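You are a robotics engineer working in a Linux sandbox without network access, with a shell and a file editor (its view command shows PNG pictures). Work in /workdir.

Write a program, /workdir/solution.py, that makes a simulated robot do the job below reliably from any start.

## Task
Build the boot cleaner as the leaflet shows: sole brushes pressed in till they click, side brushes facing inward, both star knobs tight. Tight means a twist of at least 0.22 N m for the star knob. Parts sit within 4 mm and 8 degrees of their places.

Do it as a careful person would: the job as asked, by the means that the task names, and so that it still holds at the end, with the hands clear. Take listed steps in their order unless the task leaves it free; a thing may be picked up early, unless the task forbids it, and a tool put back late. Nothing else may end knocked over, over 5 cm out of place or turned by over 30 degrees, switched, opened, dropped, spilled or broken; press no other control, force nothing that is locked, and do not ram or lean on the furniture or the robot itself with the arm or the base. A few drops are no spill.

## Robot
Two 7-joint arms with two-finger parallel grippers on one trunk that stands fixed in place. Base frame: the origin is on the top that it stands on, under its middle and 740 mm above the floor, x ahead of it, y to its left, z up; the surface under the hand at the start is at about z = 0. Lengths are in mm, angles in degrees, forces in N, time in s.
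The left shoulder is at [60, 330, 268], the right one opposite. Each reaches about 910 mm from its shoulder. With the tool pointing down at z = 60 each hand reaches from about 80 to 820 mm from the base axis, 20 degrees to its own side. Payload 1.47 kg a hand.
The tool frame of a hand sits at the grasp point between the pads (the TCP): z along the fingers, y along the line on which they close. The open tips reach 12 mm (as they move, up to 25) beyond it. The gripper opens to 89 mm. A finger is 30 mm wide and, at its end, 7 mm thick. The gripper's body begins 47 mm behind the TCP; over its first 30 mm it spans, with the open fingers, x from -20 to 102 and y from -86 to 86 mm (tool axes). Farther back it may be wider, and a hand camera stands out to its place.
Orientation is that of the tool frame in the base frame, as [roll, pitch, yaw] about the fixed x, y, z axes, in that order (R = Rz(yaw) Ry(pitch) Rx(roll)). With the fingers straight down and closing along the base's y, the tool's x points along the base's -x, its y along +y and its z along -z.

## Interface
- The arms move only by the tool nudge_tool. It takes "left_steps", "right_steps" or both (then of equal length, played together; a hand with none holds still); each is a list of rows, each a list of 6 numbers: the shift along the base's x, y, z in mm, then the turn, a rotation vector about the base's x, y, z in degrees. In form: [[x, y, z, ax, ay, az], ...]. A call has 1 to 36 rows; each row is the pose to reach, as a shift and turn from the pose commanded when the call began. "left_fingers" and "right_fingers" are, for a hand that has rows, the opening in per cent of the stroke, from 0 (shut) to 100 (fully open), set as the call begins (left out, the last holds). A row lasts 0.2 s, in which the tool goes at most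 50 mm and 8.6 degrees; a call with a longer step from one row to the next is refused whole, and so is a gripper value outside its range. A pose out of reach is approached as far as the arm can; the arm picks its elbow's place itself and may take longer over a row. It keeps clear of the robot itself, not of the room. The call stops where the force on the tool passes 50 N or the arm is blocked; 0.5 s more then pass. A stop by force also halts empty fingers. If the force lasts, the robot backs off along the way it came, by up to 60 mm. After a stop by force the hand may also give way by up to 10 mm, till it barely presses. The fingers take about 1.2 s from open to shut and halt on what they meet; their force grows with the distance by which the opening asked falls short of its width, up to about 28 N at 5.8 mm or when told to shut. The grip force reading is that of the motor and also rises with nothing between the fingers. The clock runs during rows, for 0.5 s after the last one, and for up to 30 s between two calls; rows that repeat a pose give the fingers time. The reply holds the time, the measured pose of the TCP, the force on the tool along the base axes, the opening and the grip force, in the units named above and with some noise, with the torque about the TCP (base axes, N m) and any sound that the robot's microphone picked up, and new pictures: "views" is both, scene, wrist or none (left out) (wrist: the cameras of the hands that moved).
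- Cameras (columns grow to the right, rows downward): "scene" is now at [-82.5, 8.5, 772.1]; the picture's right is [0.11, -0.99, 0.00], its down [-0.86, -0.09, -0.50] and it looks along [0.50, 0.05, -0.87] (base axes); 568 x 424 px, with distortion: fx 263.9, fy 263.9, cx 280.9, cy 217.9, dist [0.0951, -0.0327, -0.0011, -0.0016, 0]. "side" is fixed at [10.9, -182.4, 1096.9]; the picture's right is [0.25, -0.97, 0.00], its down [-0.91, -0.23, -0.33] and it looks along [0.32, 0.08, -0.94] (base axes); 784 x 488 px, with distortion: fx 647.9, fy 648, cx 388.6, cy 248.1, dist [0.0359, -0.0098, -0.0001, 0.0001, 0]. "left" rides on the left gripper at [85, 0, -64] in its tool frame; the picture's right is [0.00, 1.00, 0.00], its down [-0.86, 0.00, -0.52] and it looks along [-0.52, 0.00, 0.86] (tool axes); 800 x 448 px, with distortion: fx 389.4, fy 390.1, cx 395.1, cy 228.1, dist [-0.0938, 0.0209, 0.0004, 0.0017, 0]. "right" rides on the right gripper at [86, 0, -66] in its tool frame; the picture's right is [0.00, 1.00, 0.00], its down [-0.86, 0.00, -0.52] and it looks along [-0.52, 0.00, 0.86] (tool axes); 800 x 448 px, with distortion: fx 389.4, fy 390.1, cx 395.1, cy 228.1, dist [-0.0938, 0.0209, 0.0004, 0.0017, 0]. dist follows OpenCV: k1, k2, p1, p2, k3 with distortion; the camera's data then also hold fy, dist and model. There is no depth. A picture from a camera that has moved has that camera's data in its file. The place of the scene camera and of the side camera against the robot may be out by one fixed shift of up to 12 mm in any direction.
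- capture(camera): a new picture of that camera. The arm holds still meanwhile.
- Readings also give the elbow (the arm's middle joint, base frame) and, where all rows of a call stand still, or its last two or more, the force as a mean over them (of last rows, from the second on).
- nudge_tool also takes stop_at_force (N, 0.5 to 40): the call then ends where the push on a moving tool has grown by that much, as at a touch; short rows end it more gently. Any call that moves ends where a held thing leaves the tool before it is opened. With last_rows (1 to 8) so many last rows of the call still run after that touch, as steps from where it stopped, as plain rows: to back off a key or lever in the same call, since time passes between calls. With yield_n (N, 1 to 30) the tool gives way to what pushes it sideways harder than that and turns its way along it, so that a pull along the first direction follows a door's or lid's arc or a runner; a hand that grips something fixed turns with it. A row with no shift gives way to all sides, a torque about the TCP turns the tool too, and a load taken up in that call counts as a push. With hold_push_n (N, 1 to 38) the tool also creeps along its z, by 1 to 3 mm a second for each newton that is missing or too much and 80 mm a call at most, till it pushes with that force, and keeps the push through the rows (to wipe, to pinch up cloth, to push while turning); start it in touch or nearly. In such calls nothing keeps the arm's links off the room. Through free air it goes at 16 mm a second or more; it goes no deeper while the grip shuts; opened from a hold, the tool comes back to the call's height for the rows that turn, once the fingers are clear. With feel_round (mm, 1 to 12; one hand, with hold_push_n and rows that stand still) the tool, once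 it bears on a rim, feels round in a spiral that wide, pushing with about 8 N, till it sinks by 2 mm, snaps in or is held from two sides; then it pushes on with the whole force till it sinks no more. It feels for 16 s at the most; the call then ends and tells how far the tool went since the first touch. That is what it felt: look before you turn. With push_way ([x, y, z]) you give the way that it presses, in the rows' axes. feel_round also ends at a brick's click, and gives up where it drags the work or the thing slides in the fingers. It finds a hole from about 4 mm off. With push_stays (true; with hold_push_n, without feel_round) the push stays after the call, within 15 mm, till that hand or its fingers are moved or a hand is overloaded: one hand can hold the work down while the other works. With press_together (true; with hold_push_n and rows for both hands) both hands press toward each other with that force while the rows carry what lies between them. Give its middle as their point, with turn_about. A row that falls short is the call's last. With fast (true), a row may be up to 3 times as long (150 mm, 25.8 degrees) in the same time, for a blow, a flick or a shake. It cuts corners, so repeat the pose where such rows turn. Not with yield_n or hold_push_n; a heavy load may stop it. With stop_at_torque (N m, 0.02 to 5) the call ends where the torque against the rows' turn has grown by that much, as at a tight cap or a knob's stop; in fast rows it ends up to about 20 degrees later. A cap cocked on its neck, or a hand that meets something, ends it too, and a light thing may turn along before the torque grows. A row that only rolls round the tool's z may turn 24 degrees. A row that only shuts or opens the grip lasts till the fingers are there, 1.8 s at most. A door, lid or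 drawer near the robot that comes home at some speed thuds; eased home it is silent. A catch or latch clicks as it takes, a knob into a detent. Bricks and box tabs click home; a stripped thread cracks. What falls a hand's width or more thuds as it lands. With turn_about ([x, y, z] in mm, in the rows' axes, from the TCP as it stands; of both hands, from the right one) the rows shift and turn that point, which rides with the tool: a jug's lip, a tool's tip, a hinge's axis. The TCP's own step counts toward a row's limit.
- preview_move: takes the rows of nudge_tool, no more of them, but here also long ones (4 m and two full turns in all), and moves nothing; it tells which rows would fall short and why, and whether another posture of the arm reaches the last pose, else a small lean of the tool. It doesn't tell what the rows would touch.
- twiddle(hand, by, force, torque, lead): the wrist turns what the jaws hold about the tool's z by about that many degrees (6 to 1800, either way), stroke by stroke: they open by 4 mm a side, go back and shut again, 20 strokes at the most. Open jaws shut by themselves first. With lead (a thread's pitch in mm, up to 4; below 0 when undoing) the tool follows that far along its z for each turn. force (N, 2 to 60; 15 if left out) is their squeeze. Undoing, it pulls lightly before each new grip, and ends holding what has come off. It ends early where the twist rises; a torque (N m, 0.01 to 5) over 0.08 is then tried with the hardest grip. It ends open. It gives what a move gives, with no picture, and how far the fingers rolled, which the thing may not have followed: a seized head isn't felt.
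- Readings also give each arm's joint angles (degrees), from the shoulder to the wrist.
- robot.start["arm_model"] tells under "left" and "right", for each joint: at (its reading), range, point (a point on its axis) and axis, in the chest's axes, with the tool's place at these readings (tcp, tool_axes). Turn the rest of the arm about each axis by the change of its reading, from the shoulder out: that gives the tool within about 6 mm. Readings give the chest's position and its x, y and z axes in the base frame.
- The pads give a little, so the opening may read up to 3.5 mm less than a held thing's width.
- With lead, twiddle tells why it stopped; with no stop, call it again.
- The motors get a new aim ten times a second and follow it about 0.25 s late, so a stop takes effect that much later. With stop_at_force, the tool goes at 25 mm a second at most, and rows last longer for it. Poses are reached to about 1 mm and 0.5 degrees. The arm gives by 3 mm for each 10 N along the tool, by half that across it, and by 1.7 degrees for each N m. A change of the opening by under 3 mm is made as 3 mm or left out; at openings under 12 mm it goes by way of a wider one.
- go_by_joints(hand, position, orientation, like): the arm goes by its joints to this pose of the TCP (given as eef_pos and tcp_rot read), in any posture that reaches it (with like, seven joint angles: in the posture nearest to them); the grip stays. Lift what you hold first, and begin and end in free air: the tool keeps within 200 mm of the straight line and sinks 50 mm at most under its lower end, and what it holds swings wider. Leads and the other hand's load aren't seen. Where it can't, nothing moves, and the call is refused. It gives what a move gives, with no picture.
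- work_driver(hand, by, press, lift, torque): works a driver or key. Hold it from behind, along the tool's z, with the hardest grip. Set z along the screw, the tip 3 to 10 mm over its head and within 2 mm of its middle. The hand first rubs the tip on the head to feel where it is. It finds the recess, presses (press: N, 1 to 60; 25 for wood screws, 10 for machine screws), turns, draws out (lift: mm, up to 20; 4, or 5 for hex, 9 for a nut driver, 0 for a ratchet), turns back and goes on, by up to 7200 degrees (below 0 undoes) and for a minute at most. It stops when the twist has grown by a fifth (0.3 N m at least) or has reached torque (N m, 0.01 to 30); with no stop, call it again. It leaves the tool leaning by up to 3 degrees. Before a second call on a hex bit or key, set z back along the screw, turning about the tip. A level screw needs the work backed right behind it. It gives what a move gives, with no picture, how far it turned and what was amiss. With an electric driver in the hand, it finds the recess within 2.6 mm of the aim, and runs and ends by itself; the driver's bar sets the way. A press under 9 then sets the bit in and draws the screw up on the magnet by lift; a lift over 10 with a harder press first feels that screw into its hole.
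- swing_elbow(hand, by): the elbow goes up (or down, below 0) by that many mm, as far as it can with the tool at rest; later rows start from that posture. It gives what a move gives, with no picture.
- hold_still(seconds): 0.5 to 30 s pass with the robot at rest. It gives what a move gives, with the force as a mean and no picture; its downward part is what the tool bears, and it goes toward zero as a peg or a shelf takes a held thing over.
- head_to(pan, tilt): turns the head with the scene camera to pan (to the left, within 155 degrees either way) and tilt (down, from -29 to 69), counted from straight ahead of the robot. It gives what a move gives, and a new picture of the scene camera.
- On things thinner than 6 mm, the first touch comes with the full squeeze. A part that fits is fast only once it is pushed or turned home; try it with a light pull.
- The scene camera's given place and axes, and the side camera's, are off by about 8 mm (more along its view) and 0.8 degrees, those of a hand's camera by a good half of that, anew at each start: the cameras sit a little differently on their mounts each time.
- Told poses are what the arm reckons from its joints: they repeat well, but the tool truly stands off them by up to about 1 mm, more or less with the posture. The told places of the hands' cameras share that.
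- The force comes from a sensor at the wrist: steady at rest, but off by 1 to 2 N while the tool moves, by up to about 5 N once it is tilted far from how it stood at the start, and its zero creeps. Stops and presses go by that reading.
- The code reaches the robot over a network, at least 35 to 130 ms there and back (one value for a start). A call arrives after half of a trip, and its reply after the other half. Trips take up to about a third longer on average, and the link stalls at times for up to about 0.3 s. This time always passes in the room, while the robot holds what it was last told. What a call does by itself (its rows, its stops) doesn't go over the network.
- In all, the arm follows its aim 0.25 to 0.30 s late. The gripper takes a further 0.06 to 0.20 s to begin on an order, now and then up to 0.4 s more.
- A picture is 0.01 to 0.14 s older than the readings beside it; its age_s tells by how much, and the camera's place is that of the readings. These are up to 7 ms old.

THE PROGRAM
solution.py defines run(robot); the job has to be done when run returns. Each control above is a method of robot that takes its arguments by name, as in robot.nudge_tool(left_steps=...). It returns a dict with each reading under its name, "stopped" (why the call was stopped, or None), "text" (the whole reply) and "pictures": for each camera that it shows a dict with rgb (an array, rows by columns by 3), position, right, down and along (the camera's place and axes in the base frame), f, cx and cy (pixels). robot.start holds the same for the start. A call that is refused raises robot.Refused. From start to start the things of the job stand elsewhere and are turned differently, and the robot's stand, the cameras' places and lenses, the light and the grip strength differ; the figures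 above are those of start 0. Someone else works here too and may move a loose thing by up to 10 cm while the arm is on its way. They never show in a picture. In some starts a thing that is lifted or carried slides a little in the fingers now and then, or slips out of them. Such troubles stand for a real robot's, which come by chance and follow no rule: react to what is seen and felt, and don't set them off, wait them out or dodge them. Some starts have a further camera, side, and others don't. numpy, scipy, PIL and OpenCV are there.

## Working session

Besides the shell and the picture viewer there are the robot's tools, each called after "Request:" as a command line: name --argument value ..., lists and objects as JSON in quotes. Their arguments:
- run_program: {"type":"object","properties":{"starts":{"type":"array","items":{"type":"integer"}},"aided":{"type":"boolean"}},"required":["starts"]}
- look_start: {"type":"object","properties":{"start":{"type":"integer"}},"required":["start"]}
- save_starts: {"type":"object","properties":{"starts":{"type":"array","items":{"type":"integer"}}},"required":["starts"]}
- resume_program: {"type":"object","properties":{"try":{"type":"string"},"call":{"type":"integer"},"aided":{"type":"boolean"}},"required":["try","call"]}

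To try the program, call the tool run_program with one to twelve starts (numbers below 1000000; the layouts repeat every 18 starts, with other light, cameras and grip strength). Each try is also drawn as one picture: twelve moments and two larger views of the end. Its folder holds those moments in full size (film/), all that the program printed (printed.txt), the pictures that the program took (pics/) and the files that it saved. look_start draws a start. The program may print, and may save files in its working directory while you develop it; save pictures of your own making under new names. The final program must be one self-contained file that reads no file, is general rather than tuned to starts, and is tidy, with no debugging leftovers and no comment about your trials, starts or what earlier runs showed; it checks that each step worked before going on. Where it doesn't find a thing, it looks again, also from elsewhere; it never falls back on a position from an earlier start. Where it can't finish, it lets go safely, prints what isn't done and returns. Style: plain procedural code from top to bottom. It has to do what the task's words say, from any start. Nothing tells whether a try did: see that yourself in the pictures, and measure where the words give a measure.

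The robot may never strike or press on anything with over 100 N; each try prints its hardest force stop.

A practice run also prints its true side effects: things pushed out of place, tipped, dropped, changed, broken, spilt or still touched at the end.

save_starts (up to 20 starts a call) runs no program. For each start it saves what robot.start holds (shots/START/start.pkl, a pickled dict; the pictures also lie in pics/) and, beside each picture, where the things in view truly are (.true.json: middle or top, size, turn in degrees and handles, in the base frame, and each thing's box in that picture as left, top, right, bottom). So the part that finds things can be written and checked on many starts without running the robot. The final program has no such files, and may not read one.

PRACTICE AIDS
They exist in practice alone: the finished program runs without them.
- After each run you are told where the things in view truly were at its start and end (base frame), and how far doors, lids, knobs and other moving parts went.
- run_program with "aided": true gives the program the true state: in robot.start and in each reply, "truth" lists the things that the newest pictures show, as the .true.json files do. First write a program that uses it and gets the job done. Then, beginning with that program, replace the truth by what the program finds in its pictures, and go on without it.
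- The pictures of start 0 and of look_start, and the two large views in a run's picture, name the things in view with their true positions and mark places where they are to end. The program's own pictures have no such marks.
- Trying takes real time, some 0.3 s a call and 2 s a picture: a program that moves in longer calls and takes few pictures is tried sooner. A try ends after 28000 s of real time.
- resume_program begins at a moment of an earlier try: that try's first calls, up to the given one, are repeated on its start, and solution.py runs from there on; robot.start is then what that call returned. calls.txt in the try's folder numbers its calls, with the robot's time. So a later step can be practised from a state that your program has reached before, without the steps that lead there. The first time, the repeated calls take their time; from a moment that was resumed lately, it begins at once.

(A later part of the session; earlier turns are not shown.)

```bash
cd /workdir; cat src/e_plan.py
```

```text
# ---------------------------------------------------------------- planning

# The parts in the leaflet's order. width: between the pads; tips: height of the finger tips over the
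# part's underside; offset: of the grip along the part; release: the opening to let go with; entry and
# bottom: heights of the underside where the part first meets its seat and where it comes to rest;
# leeway: how far above the bottom it still counts as in.
PARTS = {
    "sole brush": SimpleNamespace(width=42, tips=8.5, offset=32, release=48, entry=20, bottom=13.3, leeway=1.5,
                                  seats=[pose(0, y) for y in (0, -56, 56)]),
    "mud bar": SimpleNamespace(width=6, tips=22, offset=25, release=14, entry=40, bottom=PLATE_TOP, leeway=2.5,
                               seats=[pose(-87.5, 0, 0, 90)]),
    "side brush": SimpleNamespace(width=30, tips=72, offset=0, release=50, entry=ROD_TOP, bottom=PLATE_TOP, leeway=3,
                                  seats=[pose(0, -ROD), pose(0, ROD, 0, 180)]),
    "rain cover": SimpleNamespace(width=38, tips=2.5, offset=0, release=56, entry=97, bottom=85, leeway=3,
                                  seats=[pose(0, -ROD), pose(0, ROD)]),
    "star knob": SimpleNamespace(width=35.5, tips=7, offset=0, release=52, entry=ROD_TOP, bottom=107, leeway=3,
                                 seats=[pose(0, -ROD), pose(0, ROD)]),
}
WALL = 720.0  # a wall stands behind the table, so no swing may go farther ahead than this
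HOVER = 110.0  # how far back from its grip the hand looks at a part
BACK = pose(z=-HOVER)


def seated(w, kind=None):
    """The parts that are built in, at their places in the base frame."""
    return [thing(its_kind, w.foot.frame @ place) for its_kind, place in w.built if kind in (None, its_kind)]


def free_seats(w, kind):
    taken = [place for its_kind, place in w.built if its_kind == kind]
    return [seat for seat in PARTS[kind].seats if all(apart(seat, at_height(place, 0))[0] > 20 for place in taken)]


def surroundings(w, but=None):
    """All that stands about on the table, apart from the foot and what is built onto it."""
    return [other for other in w.loose if other is not but and other is not w.held] + list(w.fixed.values())


def obstacles(w, but=None):
    return surroundings(w, but) + ([w.foot] + seated(w) if w.foot else [])


def hand_points(width, held=None):
    """Points that fill the hand and the part that it holds, in the tool's frame."""
    points = filling(HAND + finger_solids(width))
    return points if held is None else np.vstack([points, carry(held.grip, filling(held.solids))])


def space_for(w, tool, points, others):
    """The room that the hand's points have among the others and the robot's trunk; none below the table."""
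    placed = carry(tool, points)
    return room(placed, others + w.trunk) if placed[:, 2].min() > 0.5 else -40.0


def strain(w, hand, tool):
    """How far a pose is from where the arm works best."""
    bearing, distance = bearing_of(w, hand, tool)
    return abs(distance - 380) / 20 + abs(wrap(yaw_of(tool) - bearing)) / 30 + tilt_of(tool @ FLIP) / 5


def waypoint(w, hand, tool, height, farthest=np.inf):
    """The pose above this one, and clear of the arm's own shoulder, from which the arm can swing."""
    out = tool[:2, 3] - shoulder(w, hand)
    out *= np.clip(np.linalg.norm(out), 200, farthest) / np.linalg.norm(out) - 1
    return pose(*out, max(height - tool[2, 3], 0)) @ tool


def reaches(w, hand, tools, swivel):
    """Whether the arm gets to all these poses, and up and away from the last, with this roll of the forearm."""
    if any(bearing_of(w, other_hand(hand), tool)[1] < 220 or swivel and tool[0, 3] > WALL - 240 for tool in tools):
        return False
    postures = (posture(w, hand, tool, swivel) for tool in tools + [waypoint(w, hand, tools[-1], 260)])
    return all(angles is not None and abs(angles[6]) < 165 for angles in postures)


def turns_of(kind):
    """The turns about its upright axis after which a part is as before."""
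    return {"star knob": range(0, 360, 60), "side brush": (0,)}.get(kind, (0, 180))


def free_places(w, kind, every=False):
    """The frames, in the foot's, that a part of the kind can still take. The middle sole brush leads."""
    seats = free_seats(w, kind)[:None if w.built or every else 1]
    return [seat @ pose(z=PARTS[kind].bottom, yaw=turn) for seat in seats for turn in turns_of(kind)]


def seats_for(w, hand, part, grip, swivel):
    """The free places on the foot that suit this hand and grip, the best first."""
    choice, points = [], hand_points(PARTS[part.kind].release)
    for place in free_places(w, part.kind):
        tool = w.foot.frame @ place @ inv(grip)
        space = space_for(w, tool, points, surroundings(w, part))
        if space > 5 and reaches(w, hand, [tool], swivel):
            choice.append((strain(w, hand, tool) - min(space, 25), place))
    return [place for _, place in sorted(choice, key=first)]


def open_spots(w):
    """Places on that stretch of the table where the things were laid out, with the free room round each."""
    points = np.vstack([body_of(other) for other in obstacles(w)])[:, :2]
    return [(pose(x, y), np.linalg.norm(points - (x, y), axis=1).min())
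            for x, y in itertools.product(range(170, 600, 20), np.arange(*w.stretch, 20))]


def spots_for(w):
    """Frames in which to put the held part down, the best first: upright if the hand allows, and handy to take anew."""
    part, hand = w.held, w.hand
    others, outline = obstacles(w), filling([box(-75, 75, -45, 45, 0, 10)])
    points, grasp = hand_points(part.width + 16), inv(part.grip)
    across = (pose(roll=-part.side) @ grasp)[:2, 1]
    square = pose(yaw=-np.degrees(np.arctan2(across[0], -across[1]))) @ pose(roll=-part.side)
    for pitch in (0, 12, -12, 54, -54, 90, -90, 102, -102) if part.kind == "star knob" else (0,):
        stance = pose(pitch=pitch) @ square
        stance = raised(stance, -min(carry(stance, filling(part.solids))[:, 2].min(), 0))
        if carry(stance @ grasp, points)[:, 2].min() < -2:
            continue
        choice = []
        for (spot, free), turn in itertools.product(open_spots(w), range(-180, 180, 30)):
            bearing, distance = bearing_of(w, hand, spot)
            frame = spot @ pose(yaw=bearing + turn)
            if 270 < distance < 560 and free > 45:
                way, turning = apart(frame @ stance @ grasp, w.aim[hand])
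                choice.append((way / 15 + turning / 20 - room(carry(frame, outline), others), frame @ stance))
        for _, frame in sorted(choice, key=first)[:150]:
            tool, anew = frame @ grasp, thing(part.kind, level(frame))
            if space_for(w, raised(tool, 3), points, others) > 8 and reaches(w, hand, [tool], w.swivel):
                if tilt_of(frame) > 20 or choose_grasp(w, [anew], (0,), 50):
                    yield frame


def grasp_on(kind, side=0, turn=0, offset=None, lean=0, rise=0):
    """A way to hold a part: the tool's pose in the part's frame, and the width between the pads.

    The side tells from where the hand comes, as a turn about the part's length from its top. The
    turn tells at which end the camera is, and the lean tips the hand about the line of its pads.
    """
    data = PARTS[kind]
    tips, middle, width = data.tips, 0.0, data.width
    if side:
        ends = [carry(pose(roll=-side), corners(solid)) for solid in SHAPES[kind]]
        heights = np.vstack(ends)[:, 2]
        tips = max(heights.max() - 20, heights.min() + 1)
        across = np.vstack([solid for solid in ends if solid[:, 2].max() > tips])[:, 1]
        middle, width = (across.min() + across.max()) / 2, np.ptp(across)
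    tips += rise + 12 * abs(np.sin(np.radians(lean)))
    frame = pose(roll=side) @ pose(0, middle, tips, turn) @ pose(data.offset if offset is None else offset)
    return SimpleNamespace(tool=frame @ FLIP @ pose(pitch=lean) @ pose(z=-tip_length(width)), width=width, side=side)


def grasps_of(part):
    """The ways to take a part as it lies, as (awkwardness, grasp). Only those with none serve to build with."""
    kind, tilt = part.kind, tilt_of(part.frame)
    if kind == "star knob" and tilt > 25:
        uphill = np.degrees(np.arctan2(part.frame[2, 1], part.frame[2, 0]))
        turns = range(0, 360, 180 if tilt < 160 else 30)
        for turn, lean, depth in itertools.product(turns, range(-180, 180, 10), (9, 3)):
            tool = pose(z=18, yaw=uphill + turn) @ FLIP @ pose(pitch=lean) @ pose(z=depth - tip_length(35.5))
            if tilt_of(part.frame @ tool @ FLIP) < 62:
                yield 110 + abs(lean) - depth, SimpleNamespace(tool=tool, width=35.5, side=0)
        return
    own = PARTS[kind].offset
    turns, offsets = (range(0, 360, 30), {0}) if kind == "star knob" else ((0, 180), {own, -50, -25, 0, 25, 50})
    for side in (0, 90, -90, 180):
        if tilt_of(part.frame @ pose(roll=side)) < (40 if side else 60):
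            for turn, offset, lean, rise in itertools.product(turns, sorted(offsets), (0, -14, 14, -26, 26), (0, 4)):
                awkward = 100 + abs(side) + abs(lean) / 2 + abs(offset - 25 * bool(side)) / 3 + 3 * rise
                plain = part.exact and (offset, lean, rise) == (own, 0, 0)
                yield 0 if plain else awkward, grasp_on(kind, side, turn, offset, lean, rise)


def has_failed(w, hand, swivel, tool):
    return any(way == (hand, swivel) and np.all(apart(tool, old) < [10, 6]) for way, old in w.failed)


def choose_grasp(w, parts, swivels=(0, -168, 168), limit=np.inf):
    """The best way to take one of these parts that hasn't failed yet and costs less than the limit, or None."""
    best = None
    ways = [(awkward, part, grasp) for part in parts for awkward, grasp in grasps_of(part) if awkward < limit]
    for (awkward, part, grasp), extra in itertools.product(sorted(ways, key=first), (24, 12, 6)):
        least, width = awkward + (24 - extra) / 2, min(grasp.width + extra, FULL_OPENING)
        if least >= limit or width < grasp.width + 2:
            continue
        tool, points, others = part.frame @ grasp.tool, hand_points(width), obstacles(w, part)
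        space = min(space_for(w, tool @ pose(z=-back), points, others) for back in (0, HOVER / 2, HOVER))
        for hand, swivel in itertools.product(HANDS, swivels) if space > -4 else ():
            cost = least + 2 * max(22 - space, 0) + 60 * (space < 2) + strain(w, hand, tool) + 5 * (hand != w.hand)
            cost += {0: 0, -168: 25, 168: 35}[swivel]
            if cost < limit and not has_failed(w, hand, swivel, tool) and reaches(w, hand, [tool, tool @ BACK], swivel):
                direct = not awkward and bool(seats_for(w, hand, part, inv(grasp.tool), swivel))
                cost += 0 if direct or awkward else 100
                if cost < limit:
                    limit = cost
                    best = SimpleNamespace(part=part, hand=hand, swivel=swivel, grasp=grasp, width=width, direct=direct,
                                           cramped=space < 2 or extra < 12)
    return best


def drags_for(w, part):
    """Ways to draw a part toward open table, the best first: a hand, its shut fingers' pose on the part, a shift."""
    others, body, points = obstacles(w, part), body_of(part), hand_points(0)
    top = np.append(middle_of(part)[:2], body[:, 2].max() + 3)
    headroom = filling([peg(*top[:2], 70, 70, 200)], 20)

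    def badness(shift):
        reach = min(abs(bearing_of(w, hand, pose(*top + shift))[1] - 380) for hand in HANDS)
        stations = [body + shift * share for share in (0.3, 0.6, 1)] + [headroom + shift]
        return reach / 10 - sum(min(room(station, others + w.trunk), 30) for station in stations)

    for shift in sorted((70 * pose(yaw=turn)[:3, 0] for turn in range(0, 360, 20)), key=badness)[:5]:
        choice, offsets = [], (0,) if part.kind == "star knob" else (0, -35, 35)
        for offset, turn, lean in itertools.product(offsets, range(0, 360, 30), (0, -20, 20)):
            tips = top + offset * part.frame[:3, 0] * [1, 1, 0]
            tool = pose(*tips, turn) @ FLIP @ pose(pitch=lean) @ pose(z=-tip_length(0))
            way = [raised(tool, HOVER), tool, pose(*shift) @ tool]
            space = min(space_for(w, station, points, others) for station in way)
            choice += [(strain(w, hand, tool) + abs(offset) / 2 - min(space, 20), hand, way)
                       for hand in HANDS if space > 2]
        usable = ((hand, way[1], shift) for _, hand, way in sorted(choice, key=first) if reaches(w, hand, way, 0))
        yield from itertools.islice(usable, 2)


def meetings_for(w, grasp):
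    """Frames in which to hold a part out, so that both hands slant down toward it from their own sides."""
    part, giver, taker = w.held, w.hand, other_hand(w.hand)
    tools = {giver: inv(part.grip), taker: grasp.tool}
    up, left = -tools["left"][:3, 2] - tools["right"][:3, 2], tools["right"][:3, 2] - tools["left"][:3, 2]
    stance = np.eye(4)
    stance[:3, :3] = Rotation.align_vectors([[0, 0, 1], [0, 1, 0]], [up, left])[0].as_matrix()
    points = np.vstack([carry(tool, hand_points(70)) for tool in tools.values()] + [filling(part.solids)])
    tops, choice = skyline(obstacles(w)), []
    for x, y, turn in itertools.product(range(300, 500, 40), range(-120, 121, 40), (-40, -20, 0, 20, 40)):
        frame = raised(clear_of(tops, pose(x, y, 0, turn) @ stance, points), 10)
        choice.append((frame[2, 3] + abs(y) / 5 + abs(turn) / 2, frame))
    for _, frame in sorted(choice, key=first):
        if all(reaches(w, hand, [frame @ tool, frame @ tool @ BACK], 0) for hand, tool in tools.items()):
            if not has_failed(w, taker, 0, frame @ grasp.tool):
                yield frame
```

```bash
cd /workdir; cat src/f_see.py
```

```text
# ---------------------------------------------------------------- getting about

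def travel(w, hand, goal, swivel=0, width=None):
    """Raises an empty hand, swings it over by the joints and lowers it to the goal. Tells whether it got there."""
    points, others = hand_points(max(opening(w, hand), width or 0)), obstacles(w) + w.trunk
    for floor, farthest in ((165, np.inf), (245, np.inf), (325, np.inf), (325, 280)):
        start, end = waypoint(w, hand, w.aim[hand], floor, farthest), waypoint(w, hand, goal, floor)
        angles = posture(w, hand, end, swivel)
        if angles is None or farthest < np.inf and not in_reach(w, hand, start):
            continue
        if width is not None or apart(start, w.aim[hand])[0] > 3:
            move(w, hand, start, width=width)
        path = [carry(forward(w, hand, between)[0], points) for between in np.linspace(joints(w, hand), angles, 16)]
        ahead = [placed[:, 0].max() for placed in path]
        if max(ahead) > max(WALL, ahead[0] + 20, ahead[-1] + 20):
            continue
        if min(room(placed, others) for placed in path) < (15 if floor < 300 else 0):
            continue
        if swing(w, hand, end, angles) and in_reach(w, hand, goal):
            return apart(end, goal)[0] < 1 or move(w, hand, goal, step=30)
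    return False


def ways_to(w, goal):
    """Ways to carry the held part to above the goal, the best first: just clear of the things, and off the trunk."""
    hand, start = w.hand, w.aim[w.hand]
    ends = [posture(w, hand, tool, w.swivel) for tool in (start, goal)]
    if ends[1] is None:
        return []
    ends[0] = joints(w, hand) if ends[0] is None else ends[0]
    coarse = [forward(w, hand, angles)[0] for angles in np.linspace(*ends, 9)]
    count = int(max(sum(map(apart, coarse, coarse[1:])) / [22, 7.5])) + 2
    direct = [forward(w, hand, angles)[0] for angles in np.linspace(*ends, count)]
    aside = np.cross(goal[:3, 3] - start[:3, 3], [0, 0, 1])
    aside /= max(np.linalg.norm(aside), 200)
    tops, points, ways = skyline(obstacles(w)), hand_points(w.held.width, w.held), []
    held = carry(w.held.grip, filling(w.held.solids))
    for bulge in (0, 50, -50, 100, -100, 150, -150):
        bows = bulge * np.sin(np.linspace(0, np.pi, count))
        path = [clear_of(tops, pose(*aside * bow) @ tool, points) for tool, bow in zip(direct, bows)]
        heights = np.array([start[2, 3]] + [tool[2, 3] for tool in path] + [goal[2, 3]])
        heights = np.minimum(np.maximum.accumulate(heights)[2:], np.maximum.accumulate(heights[::-1])[:1:-1])
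        path = [at_height(tool, z) for tool, z in zip(path, heights)]
        gaps = np.array([room(carry(tool, held), w.trunk) for tool in path])
        if gaps.min() > min(25, gaps[0] - 3, gaps[-1] - 3):
            ways.append((heights.mean() + abs(bulge) / 6 + 3 * (40 - gaps.min()), path))
    return [path for _, path in sorted(ways, key=first)]


def haul(w, goal):
    """Carries the held part to the goal, if there is a way that the arm can go. Tells whether it got there."""
    path = next((path for path in ways_to(w, goal) if in_reach(w, w.hand, *path, goal)), None)
    if path is None:
        return False
    above = move(w, w.hand, *path, step=36)
    if w.reply["stopped"]:
        raise Lost(set_down_here(w), "met something on its way")
    return above and move(w, w.hand, goal, step=5, stop_at_force=15)


def park(w, hand):
    """Brings a hand to its own side, out of the other's way. Tells whether it is there."""
    side = HANDS[hand]
    goal = pose(260, 700 * side, 380, 60 * side) @ FLIP
    return apart(w.aim[hand], goal)[0] < 20 or travel(w, hand, goal)


def use(w, hand):
    """Makes this the hand that works, and parks the other one."""
    w.hand = hand
    if not park(w, other_hand(hand)):
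        raise Trouble(f"the {other_hand(hand)} hand can't get out of the way")


# ---------------------------------------------------------------- looking

FLAT = (10, 10, 0, 0, 0, 10)  # the slack of a thing that stands on something known
FREE = (5, 5, 3, 5, 5, 5)
HINT = 0.28  # the likeness from which a place is worth a closer look
SURVEYS = (  # x, y, yaw and pitch of the left hand; the right hand mirrors them
    ((380, 470, -90, 28), (500, 380, 0, 28), (330, 260, 90, 28), (250, 130, 0, 20), (480, 60, -90, 28)),
    ((260, 560, 60, 24), (520, 480, -60, 28), (560, 200, 70, 30), (280, 340, -20, 14), (330, 40, -70, 24)),
)


def look(w):
    w.reply = {**w.reply, **w.robot.capture(camera=w.hand)}
    return make_view(w, w.hand, w.reply["pictures"][w.hand])


def look_from(w, hand, goals):
    """A picture from each of these poses that the hand gets to, with its fingers shut."""
    use(w, hand)
    return [look(w) for goal in goals if travel(w, hand, goal, width=0 if opening(w, hand) > 1 else None)]


def look_round(w, places):
    """Pictures of the table from above, by both hands."""
    views = []
    for hand in (w.hand, other_hand(w.hand)):
        side = HANDS[hand]
        views += look_from(w, hand, [pose(x, y * side, 390, yaw * side) @ FLIP @ pose(pitch=pitch)
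                                     for x, y, yaw, pitch in places])
    return views


def look_about(w, spot):
    """Slanting pictures of a point over the table, from several sides."""
    views, place, points = [], pose(*spot), hand_points(0)
    for hand in sorted(HANDS, key=lambda name: abs(bearing_of(w, name, place)[1] - 380) + 60 * (name != w.hand)):
        last, bearing = -np.inf, bearing_of(w, hand, place)[0]
        for turn, pitch in itertools.product(range(-150, 181, 30), (-10, 5, 20)):
            tool = place @ pose(yaw=bearing + turn) @ FLIP @ pose(pitch=pitch) @ pose(15, 0, -205)
            if turn > last + 60 and space_for(w, tool, points, obstacles(w)) > 30 and reaches(w, hand, [tool], 0):
                seen = look_from(w, hand, [tool])
                views, last = views + seen, turn if seen else last
        if len(views) > 2:
            break
    return views


def best_fit(w, views, starts, solids, slack, reaches=(6, 4, 3, 2), others=()):
    return max((fit(w, views, start, solids, slack, reaches, others) for start in starts), key=second)


def settle(w, views, kind, frame, others=(), slack=FLAT):
    """Fits a part that lies as the frame tells, from about where it is."""
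    nudges = {"star knob": [pose(yaw=turn) for turn in (-20, 0, 20)],
              "sole brush": [pose(x, yaw=turn) for x in (-4, 0, 4) for turn in (-2, 2)]}.get(kind, [pose()])
    return best_fit(w, views, [frame @ nudge for nudge in nudges], SHAPES[kind], slack, (8, 5, 3, 2), others)


def calibrate(w, hand, views):
    """Looks at the foot from several sides, and fits its place together with the camera's seat on the hand."""
    views += look_from(w, hand, [pose(*w.foot.frame[:2, 3], height, yaw * HANDS[hand]) @ FLIP @ pose(pitch=10)
                                 for height, yaw in ((290, -130), (190, -130), (190, -40), (190, 50), (290, 80))])
    own = [view for view in views if view.hand == hand]
    frame, _ = fit(w, own, w.foot.frame, [PLATE], FLAT, (30, 15, 8, 5), name="green", calibrate=True)
    frame, _ = best_fit(w, own, [frame, frame @ pose(-13, yaw=180)], FOOT, FLAT, (4, 3))
    w.foot.frame, share = fit(w, own, frame, FOOT, FLAT, (4, 3, 2, 2), calibrate=True)
    if share < 0.55:
        raise Trouble(f"the {hand} hand's pictures of the foot don't agree")
    w.calibrated.add(hand)
    for view in own:
        blank_robot(w, view)


def list_parts(w, views, least):
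    """Finds the parts as they are laid out, by their edges and likeness. Tells whether none is missing."""
    for view in views if "leaflet" in w.fixed else ():
        blank_out(w, view, w.fixed["leaflet"].frame, SHAPES["leaflet"], 3)
    w.loose = []
    for kind, data in PARTS.items():
        in_rest, found = kind == "mud bar", []
        for likeness, frame in find(w, views, "rest" if in_rest else kind, len(data.seats) + 2):
            frame, share = settle(w, views, kind, raised(frame, 6 * in_rest))
            if likeness > HINT and share + likeness / 2 > least:
                found.append((share + likeness / 2, thing(kind, frame)))
        w.loose += [part for _, part in sorted(found, key=first)[-len(data.seats):]]
        if in_rest and found:
            w.fixed["rest"] = thing("rest", at_height(w.loose[-1].frame, 0))
    ys = [part.frame[1, 3] for part in w.loose] + list(w.stretch)
    w.stretch = min(ys), max(ys)
    return len(w.loose) == sum(len(data.seats) for data in PARTS.values())


def survey(w):
    """Finds the foot, the leaflet and the loose parts; looks again from elsewhere while any is missing."""
    views = []
    for hand in HANDS:
        move(w, hand, at_height(w.aim[hand], 400))
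    for places, least in zip(SURVEYS, (0.8, 0.66)):
        views += look_round(w, places)
        likeness, frame = find(w, views, "leaflet")[0]
        if likeness > 0.45:
            w.fixed["leaflet"] = thing("leaflet", frame)
        if w.foot is None:
            likeness, frame = find(w, views, "foot")[0]
            if likeness < 0.6:
                continue
            w.foot = thing("foot", frame)
            for hand in (w.hand, other_hand(w.hand)):
                calibrate(w, hand, views)
        if list_parts(w, views, least):
            break
    if w.foot is None:
        raise Trouble("the foot isn't to be seen")
    learn_colours(w, views)


def around(frame, by):
    x, y = frame[:2, 3]
    return x - by, x + by, y - by, y + by


def is_known(w, kind, frame, but=None):
    """Whether another part of the kind is known to be at this frame."""
    return any(other is not but and other.kind == kind and np.linalg.norm((other.frame - frame)[:2, 3]) < 20
               for other in w.loose + seated(w))


def as_it_lies(w, views, kind, frame):
    """The part at this frame. If it all but sits in a free seat or stands on the table, it is set there exactly."""
    if kind == "mud bar" and frame[2, 2] < 0:
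        frame = frame @ pose(z=45, roll=180)
    ends, limit = ([[0, 0, 0], [0, 0, 24]], 8) if kind == "star knob" else (corners(SHAPES[kind][0]), 5)
    if room(body_of(thing(kind, frame)), obstacles(w)) > 8 and tilt_of(frame) < 25:
        limit = 20  # it has nothing to lean on
    for place in free_places(w, kind, every=True) + [None]:
        exact = at_height(level(frame), 0) if place is None else w.foot.frame @ place
        if np.linalg.norm(carry(exact, ends) - carry(frame, ends), axis=1).max() < limit:
            exact = level(frame) if kind == "star knob" and place is not None else exact
            return thing(kind, settle(w, views, kind, exact, obstacles(w))[0], place=place)
    lowest = carry(frame, corners(SHAPES[kind][0]))[:, 2].min()
    return thing(kind, raised(frame, -lowest * (lowest < 3)), exact=False)


def edges_explained(w, views, frame, solids):
    """At how many places of the pictures a clear edge lies on an edge of the solids."""
    matches = [match_edges(view, eye_of(w, view), frame, solids, obstacles(w), 2, view.colour) for view in views]
    return sum(len(np.unique(match.pixels[(abs(match.offsets) < 1.2) & (match.clarity > 0.4)] // 4, axis=0))
               for match in matches)


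def identify(w, views, kind, area):
    """The best guess at a part of the kind that lies in an area and isn't known yet, as (certainty, part)."""
    if not views:
        return 0, None
    others, solids, skin, clues = obstacles(w), SHAPES[kind], skin_of(kind), [clues_in(w, view) for view in views]
    starts = list(likely_frames(clues, skin, area))
    for frame in [frame for frame in starts if tilt_of(frame) < 45][:2]:
        seats = (w.foot.frame @ place for place in free_places(w, kind, every=True))
        starts += [seat for seat in seats if np.all(apart(seat, frame) < [25, 45])]
        starts.append(pose(*carry(frame, skin.middle)[:2], 0, yaw_of(frame)) @ pose(*-skin.middle[:2]))
    fits = [settle(w, views, kind, frame, others, FREE) for frame in starts]
    frames, shares = map(np.array, zip(*fits))
    odds = support(clues, skin, frames @ pose(*skin.middle))
    edges = np.array([edges_explained(w, views, frame, solids) for frame in frames])
    sunk = [max(1.5, -room(carry(frame, filling(solids, 6)), others), -lowest_of(kind, frame)) for frame in frames]
    best = np.argmax(shares + edges / (edges.max() + 1) + 0.8 * odds - 0.04 * np.array(sunk))
    return shares[best] * odds[best], as_it_lies(w, views, kind, frames[best])


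def search(w, kind, spot):
    """Finds a missing part: looks round the spot where it last was, then all over the table; and closer at a guess."""
    for places in (None, *SURVEYS):
        if places:
            certainty, part = identify(w, look_round(w, places), kind, TABLE)
            spot = middle_of(part) if certainty > 0.03 else None
        for least in (0.3, 0.3) if places else (0.9, 0.3, 0.3):
            if spot is None:
                break
            views = look_about(w, spot)
            if len(views) > 2 and np.linalg.norm(spot - w.foot.frame[:3, 3]) < 220:
                locate_foot(w, views)
            certainty, part = identify(w, views, kind, around(pose(*spot), 200))
            if certainty > least and np.linalg.norm((middle_of(part) - spot)[:2]) < 110:
                return part
            spot = middle_of(part) if certainty > 0.03 else None
    raise Trouble(f"a {kind} isn't to be found")


def see_part(w, part):
    """Finds an upright part again in a picture from above it, and notes where it is now. Tells whether it is there."""
    view, kind, others = look(w), part.kind, obstacles(w, part)
    frame, share = settle(w, [view], kind, part.frame, others)
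    found = [frame for likeness, frame in find(w, [view], kind, 3, around(part.frame, 130), part.frame[2, 3])
             if likeness > 0.5 and not is_known(w, kind, frame, part)]
    nearest = min(found, key=lambda frame: apart(frame, part.frame)[0], default=None)
    if nearest is not None:
        again = settle(w, [view], kind, nearest, others)
        frame, share = again if apart(nearest, frame)[0] > 8 or again[1] > share else (frame, share)
    if share < 0.35:
        return False
    part.frame = min((frame @ pose(yaw=turn) for turn in turns_of(kind)), key=lambda frame: apart(frame, part.frame)[1])
    return True


def see_between(w, part, grasp):
    """Measures how a part sits between the shut pads, which have squared it up, and notes its edges in the picture.

    Tells how well the picture shows the part there.
    """
    view, grip = look(w), inv(grasp.tool)
    grip[[0, 2], 3] = (inv(view.tool) @ part.frame)[[0, 2], 3]
    slack = (3, 3, 0, 0, 0, 10) if part.kind == "star knob" else (3, 1, 0, 0, 0, 0)
    starts = [view.tool @ pose(x) @ grip for x in (0, -2, 2, -4, 4, -6, 6)]
    frame, share = best_fit(w, [view], starts, part.solids, slack)
    grip[0, 3] = (inv(view.tool) @ frame)[0, 3] if share > 0.35 else grip[0, 3]
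    part.marks = match_edges(view, eye_of(w, view), frame, part.solids, (), 3, view.colour)
    shown = view.free > 0
    if part.kind == "sole brush" and not grasp.side:
        blank_out(w, view, frame, [box(-62, 62, -15, 15, 37, 38)], 1)
    part.marks.bristles = shown & (view.free == 0)
    part.marks.grain = grain(view)[part.marks.bristles]
    part.grip, part.width, part.side = grip, opening(w, w.hand), grasp.side
    return share


def grain(view):
    grey = np.log(view.colour.mean(axis=2) + 0.04)
    return grey - cv2.GaussianBlur(grey, (0, 0), 4)


def grip_holds(view, marks):
    """Whether the held part's edges, along and across it, and its bristles show where they did when it was taken."""
    offsets = find_edges(view.colour, marks.pixels, marks.normals, 6)[0]
    clear, across = marks.clarity > 0.4, abs(marks.normals[:, 1]) > 0.7
    if any(np.median(abs(offsets[group])) > 2.5 for group in (clear & across, clear & ~across) if group.sum() > 2):
        return False
    now, shifts = grain(view), itertools.product(range(-2, 3), repeat=2)
    return not marks.bristles.any() or any(
        np.corrcoef(marks.grain, np.roll(now, shift, (0, 1))[marks.bristles])[0, 1] > 0.45 for shift in shifts)


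def see_foot(w, view):
    """Measures the foot's place, past what is held and what is built onto it. Tells whether it was there."""
    blank_out(w, view, view.tool @ w.held.grip, w.held.solids, 15)
    frame, share = fit(w, [view], w.foot.frame, FOOT, (5, 5, 0, 0, 0, 0), (9, 6, 4, 3, 2),
                       seated(w) + surroundings(w))
    if share > 0.48:
        w.foot.frame = frame
    return share > 0.48


def locate_foot(w, views):
    """Notes where the foot is now, if the pictures show it: by its plate and by the last long part built on."""
    old, fits = w.foot.frame, []
    marks = [("foot", pose())] + [(kind, place) for kind, place in w.built if kind != "star knob"][-1:]
    for kind, place in marks:
        for _, found in find(w, views, kind, 2, around(old @ place, 150), place[2, 3]):
            starts = [found @ turn @ inv(place) for turn in (pose(), pose(-13 * (kind == "foot"), yaw=180))]
            start = min(starts, key=lambda frame: apart(frame, old)[1])
            others = [thing(its_kind, start @ its_place) for its_kind, its_place in w.built]
            fits.append(fit(w, views, start, FOOT, FLAT, (14, 9, 6, 4, 3, 2), others))
    frame, share = max(fits, key=second)
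    if share > 0.55:
        w.foot.frame = frame


def find_foot_again(w):
    """Looks for the foot from higher up, with the part in hand. Tells whether it has been moved."""
    views, old, above = [], w.foot.frame, raised(w.aim[w.hand], 140)
    for goal in (above, above @ pose(yaw=40), above @ pose(yaw=-40)):
        if in_reach(w, w.hand, goal) and move(w, w.hand, goal, step=30):
            views.append(look(w))
            blank_out(w, views[-1], views[-1].tool @ w.held.grip, w.held.solids, 15)
    if views:
        locate_foot(w, views)
    return apart(old, w.foot.frame)[0] > 4


def see_seated(w, part, place):
    """Whether a picture shows the part in its place on the foot."""
    view, frame = look(w), w.foot.frame @ place
    starts = [frame @ pose(yaw=turn) for turn in ((-20, 0, 20) if part.kind == "star knob" else (0,))]
    found, share = best_fit(w, [view], starts, part.solids, (3, 3, 1, 0, 0, 10), (8, 5, 3, 2), obstacles(w, part))
    return share > 0.5 and apart(found, frame)[0] < 4
```

```bash
cd /workdir; cat src/g_steps.py
```

```text
# ---------------------------------------------------------------- the steps

def set_fingers(w, width):
    move(w, w.hand, w.aim[w.hand], width=width)


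def close_on(w, part, grasp, width, leeway=0):
    """Feels its way in along the fingers and grips. Tells whether the part is held.

    With no leeway, the fingers must get all the way in, and the part must be as wide as it should.
    """
    hand, tool = w.hand, part.frame @ grasp.tool
    if not in_reach(w, hand, tool):
        return False
    there = move(w, hand, tool, step=5, stop_at_force=5)
    if not there and apart(w.aim[hand], tool)[0] < leeway:
        there = move(w, hand, w.aim[hand] @ pose(z=-1 - tips_gain(width, grasp.width)))
    if there:
        set_fingers(w, 0)
        if opening(w, hand) > 4 and abs(opening(w, hand) - grasp.width) < 3.5 + 2 * leeway:
            if see_between(w, part, grasp) > 0.35 or leeway:
                return True
        set_fingers(w, width)
    move(w, hand, tool @ BACK, step=20)
    return False


def take(w, plan):
    """Looks at a part from above and grips it. Tells whether the hand now holds it."""
    part, grasp, expected = plan.part, plan.grasp, plan.part.frame
    use(w, plan.hand)
    w.failed.append(((plan.hand, plan.swivel), expected @ grasp.tool))
    way = w.hand, expected @ grasp.tool @ BACK, plan.swivel, plan.width
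    if not travel(w, *way) and not (park(w, w.hand) and travel(w, *way)):
        return False
    if part.exact:
        if not see_part(w, part):
            raise Lost(part, "isn't where it was")
        if part.kind == "mud bar" and expected[2, 3] > 3:
            w.fixed["rest"].frame = at_height(part.frame, 0)
        if part.kind == "star knob":
            grasp.tool = pose(yaw=yaw_of(expected) - yaw_of(part.frame)) @ grasp.tool
        if np.any(apart(expected @ grasp.tool, part.frame @ grasp.tool) > [12, 8]):
            w.failed.pop()
            return False
    if close_on(w, part, grasp, plan.width, 0 if plan.direct else 2 if part.exact else 8):
        w.held, w.swivel, w.misses = part, plan.swivel, 0
        w.failed.pop()
        return True
    w.misses += 1
    if not part.exact or w.misses > 1:
        raise Lost(part, "couldn't be gripped as it lies")
    return False


def draw_clear(w, part):
    """Sets the shut fingers on a part and draws it toward open table, if a hand gets there."""
    for hand, tool, shift in drags_for(w, part):
        use(w, hand)
        if travel(w, hand, raised(tool, HOVER), width=0) and in_reach(w, hand, tool, pose(*shift) @ tool):
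            move(w, hand, raised(tool, 15), step=20, stop_at_force=10)
            if not move(w, hand, raised(tool, -np.ptp(body_of(part)[:, 2]) - 3), step=3, stop_at_force=4):
                move(w, hand, pose(*shift) @ w.aim[hand], step=5, hold_push_n=6)
            move(w, hand, raised(w.aim[hand], HOVER), step=20)
            part.frame, w.misses = pose(*shift) @ part.frame, 0
            raise Lost(part, "had to be drawn clear")


def let_go(w, width, back):
    """Opens the fingers and draws them back along their length."""
    w.held = None
    set_fingers(w, min(width, FULL_OPENING))
    move(w, w.hand, w.aim[w.hand] @ pose(z=-back), step=20)


def set_down_here(w):
    """Sets the held part down on whatever is below it. Gives the part."""
    part = w.held
    move(w, w.hand, at_height(w.aim[w.hand], 20), step=4, stop_at_force=5)
    let_go(w, part.width + 16, HOVER)
    return part


def put_down(w):
    """Sets the held part down on a free spot of the table."""
    part = w.held
    spots = itertools.islice(spots_for(w), 25)
    frame = next((spot for spot in spots if haul(w, raised(spot @ inv(part.grip), 25))), None)
    if frame is None:
        raise Lost(set_down_here(w), "can't be brought to a free spot")
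    move(w, w.hand, raised(frame @ inv(part.grip), -8), step=3, stop_at_force=5)
    let_go(w, part.width + 16, HOVER)
    part.frame, part.place = frame, None
    if not part.exact:
        raise Lost(part, "has been set down for a new look")
    part.frame = at_height(level(frame), 0)


def hand_over(w):
    """Passes the held part to the other hand, which takes it a quarter turn nearer to its top. Tells whether it did."""
    part, giver, taker = w.held, w.hand, other_hand(w.hand)
    grasp = grasp_on(part.kind, part.side - 90 * np.sign(part.side), 180 * (part.grip[0, 0] > 0),
                     max(PARTS[part.kind].offset, 25))
    meetings = itertools.islice(meetings_for(w, grasp), 12)
    if not any(haul(w, frame @ inv(part.grip)) for frame in meetings) or not grip_holds(look(w), part.marks):
        return False
    tool, width, release = part.frame @ grasp.tool, min(grasp.width + 30, FULL_OPENING), part.width + 20
    w.hand, w.held = taker, None
    passed = travel(w, taker, tool @ BACK, width=width) and close_on(w, part, grasp, width, 3)
    w.hand = giver
    if passed:
        let_go(w, release, HOVER)
    else:
        w.failed.append(((taker, 0), tool))
    w.held, w.swivel = part, 0
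    use(w, taker if passed else giver)
    return passed


def underside(w):
    """The height of the held part over the foot's underside."""
    return (tool_pose(w, w.hand) @ w.held.grip)[2, 3]


def takes_thread(w):
    """Turns the held knob a little under a light push. Tells whether it then stays down against a light pull."""
    grip = w.held.grip
    move(w, w.hand, w.aim[w.hand] @ grip @ pose(yaw=-45) @ inv(grip), hold_push_n=4)
    height = underside(w)
    move(w, w.hand, raised(tool_pose(w, w.hand), 9), step=1, stop_at_force=4)
    return underside(w) < height + 3


def next_shift(missed):
    """The shift of the tool at which a seat most likely lies, given those at which it didn't."""
    shifts = np.moveaxis(np.mgrid[-20:21, -14:15], 0, -1) * 0.3
    odds = (1 + np.sum((shifts / [2.2, 1.5]) ** 2, axis=2)) ** -2  # the camera is less sure along the tool's x
    for miss in missed:
        odds *= 1 - 0.96 * np.exp(-np.sum((shifts - miss) ** 2, axis=2) ** 2)
    return shifts.reshape(-1, 2)[gaussian_filter(odds, 2).argmax()]


def lower_into(w, place):
    """Lowers the held part into its place on the foot, by sight and touch. Tells whether it went in."""
    part, data, missed = w.held, PARTS[w.held.kind], []

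    def tool_at(height, shift=()):
        return w.foot.frame @ at_height(place, height) @ inv(part.grip) @ pose(*shift)

    for number in range(26):
        shift = next_shift(missed)
        move(w, w.hand, tool_at(min(data.entry + 4, underside(w)), shift), step=6)
        for height, step, force in ((data.entry - 6, 1.5, 4), (data.bottom + 10, 5, 16), (data.bottom - 4, 1.5, 7)):
            if height < underside(w) and not move(w, w.hand, tool_at(height, shift), step=step, stop_at_force=force):
                break
        missed.append((inv(tool_at(0)) @ tool_pose(w, w.hand))[:2, 3])
        if underside(w) < data.bottom + data.leeway and (part.kind != "star knob" or takes_thread(w)):
            return True
        blocked = number > 1 and data.bottom + 10 < underside(w) < data.entry - 45
        move(w, w.hand, raised(w.aim[w.hand], 5), step=5)
        if blocked or number % 2 == 0 and not grip_holds(look(w), part.marks):
            break
    part.exact = False
    return False


def feel_top(w, top):
    """Lowers the shut fingers onto a level frame till they touch. Tells by how much higher they did."""
    touch = raised(top, tip_length(0)) @ FLIP
    move(w, w.hand, raised(touch, 14), step=8, width=0)
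    move(w, w.hand, raised(touch, -8), step=3, stop_at_force=4)
    return tool_pose(w, w.hand)[2, 3] - touch[2, 3]


def press_home(w, place):
    """Presses on a sole brush's bristles with the shut fingers. Tells whether it clicked."""
    turn = 180 * (abs(wrap(yaw_of(w.aim[w.hand]) - yaw_of(w.foot.frame @ place))) > 90)
    for along, force in ((0, 26), (0, 38), (35, 38), (-35, 38)):
        if w.clicked:
            break
        feel_top(w, w.foot.frame @ place @ pose(along, 0, 38, turn))
        take_reply(w, w.hand, w.robot.nudge_tool(**{w.hand + "_steps": [[0] * 6] * 8}, hold_push_n=force))
        move(w, w.hand, raised(w.aim[w.hand], 30), step=10)
    return w.clicked


def tighten(w):
    """Screws the held knob down its rod till the twist rises, and lets go. Tells whether it is tight on the cover."""
    knob, start = level(tool_pose(w, w.hand) @ w.held.grip), tool_pose(w, w.hand)
    w.held = None
    for _ in range(6):
        take_reply(w, w.hand, w.robot.twiddle(hand=w.hand, by=1800, lead=1.25, torque=0.4))
        tight = "torque" in (w.reply["stopped"] or "")
        if w.reply["stopped"] or opening(w, w.hand) < 20:
            break
        shift = start[:3, 3] - w.aim[w.hand][:3, 3] + [0, 0, KNOB_DOWN + 2 - knob[2, 3]]
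        move(w, w.hand, pose(*shift) @ w.aim[w.hand], step=3, stop_at_force=8)
    let_go(w, PARTS["star knob"].release, 40)
    gap = feel_top(w, pose(*knob[:2, 3], KNOB_DOWN + 24, yaw_of(w.aim[w.hand])))
    move(w, w.hand, raised(w.aim[w.hand], 30), step=10)
    return tight and abs(gap) < 2.5


def make_fast(w, place):
    """Lets go of the part in its seat, presses or screws it home, and checks it."""
    part = w.held
    if part.kind == "star knob":
        done, place = tighten(w), at_height(place, KNOB_DOWN)
    else:
        let_go(w, PARTS[part.kind].release, 50)
        done = press_home(w, place) if part.kind == "sole brush" else see_seated(w, part, place)
    if not done:
        raise Lost(part, "isn't fast in its seat")
    w.loose = [other for other in w.loose if other is not part]
    w.built.append((part.kind, place))
    w.failed.clear()


def build_in(w):
    """Carries the held part to a free seat and fits it there. If it doesn't go in, it stays in the hand."""
    part, above = w.held, max(PARTS[w.held.kind].entry, 45) + 18
    for _ in range(3):
        places = seats_for(w, w.hand, part, part.grip, w.swivel)
        place = next((at for at in places if haul(w, w.foot.frame @ at_height(at, above) @ inv(part.grip))), None)
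        if place is None or not grip_holds(view := look(w), part.marks):
            return
        if see_foot(w, view) or not find_foot_again(w):
            w.clicked = False
            if lower_into(w, place):
                make_fast(w, place)
            return


def fetch(w, kind):
    """Takes a part of the kind, those that lie on the foot first, and builds it in if the grip allows."""
    parts = [part for part in w.loose if part.kind == kind]
    parts = [part for part in parts if room(body_of(part), [w.foot] + seated(w)) < 8] or parts
    plan = choose_grasp(w, parts)
    part = plan.part if plan else parts[0]
    if part.place is None and (not plan or w.misses + plan.cramped > 1):
        draw_clear(w, part)
    if plan is None:
        raise Trouble(f"no hand can take a {kind}")
    if not take(w, plan):
        return
    if kind == "star knob" and part.place is not None:
        return make_fast(w, part.place)
    while part.side and not plan.swivel and hand_over(w):
        plan.direct = kind == "mud bar" and not part.side
    if plan.direct:
        build_in(w)


def recover(w, kind):
    """Finds a missing part. One that needs no fastening and has slid into its seat counts as built in."""
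    part = search(w, kind, w.last_seen)
    if part.place is not None and kind not in ("sole brush", "star knob"):
        w.built.append((kind, part.place))
    else:
        w.loose.append(part)


def note_loss(w, part):
    """Keeps a part that still hangs in the fingers in hand; strikes any other off the known parts."""
    if w.held:
        w.held = None
        set_fingers(w, 0)
        if opening(w, w.hand) > 4:
            w.held, part.width, part.grip = part, opening(w, w.hand), pose(z=8) @ part.grip
            return
    w.loose = [other for other in w.loose if other is not part]
    w.last_seen = np.append(middle_of(part)[:2], 35)


def build(w, kind):
    """Builds in all parts of a kind, whatever becomes of them on the way."""
    for _ in range(20 + 10 * len(PARTS[kind].seats)):
        if not free_seats(w, kind):
            return
        try:
            if w.held:
                put_down(w)
            elif sum(part.kind == kind for part in w.loose) < len(free_seats(w, kind)):
                recover(w, kind)
            else:
                fetch(w, kind)
        except Lost as lost:
            print(f"The {kind} {lost.args[1]}.")
            note_loss(w, lost.args[0])
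    raise Trouble(f"a {kind} won't go into its place")


def leave_off(w):
    """Sets down what is still held, and takes both hands away."""
    for way in (put_down, set_down_here):
        with suppress(Trouble, w.robot.Refused):
            if w.held:
                way(w)
    w.held = None
    for hand in (w.hand, other_hand(w.hand)):
        with suppress(w.robot.Refused):
            park(w, hand)


def new_world(robot):
    """What the program knows: the hands, the foot, the loose parts, those built in and the fixed things."""
    w = SimpleNamespace(robot=robot, reply=robot.start, hand="left", swivel=0, held=None, clicked=False, foot=None,
                        loose=[], built=[], fixed={}, failed=[], misses=0, last_seen=None, stretch=(-300, 300),
                        colours=None, calibrated=set(), mount={hand: np.eye(4) for hand in HANDS})
    w.aim = {hand: tool_pose(w, hand) for hand in HANDS}
    w.trunk = [thing("head's post", pose())] + [thing("arm's base", pose(*shoulder(w, hand))) for hand in HANDS]
    return w


def run(robot):
    w = new_world(robot)
    try:
        survey(w)
        for kind in PARTS:
            build(w, kind)
    except (Trouble, robot.Refused) as trouble:
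        print(f"Stopped, since {trouble}.")
    leave_off(w)
    missing = [f"{len(free_seats(w, kind))} {kind}" for kind in PARTS if free_seats(w, kind)]
    print(f"Not built in: {', '.join(missing)}." if missing else "The boot cleaner is built.")
```

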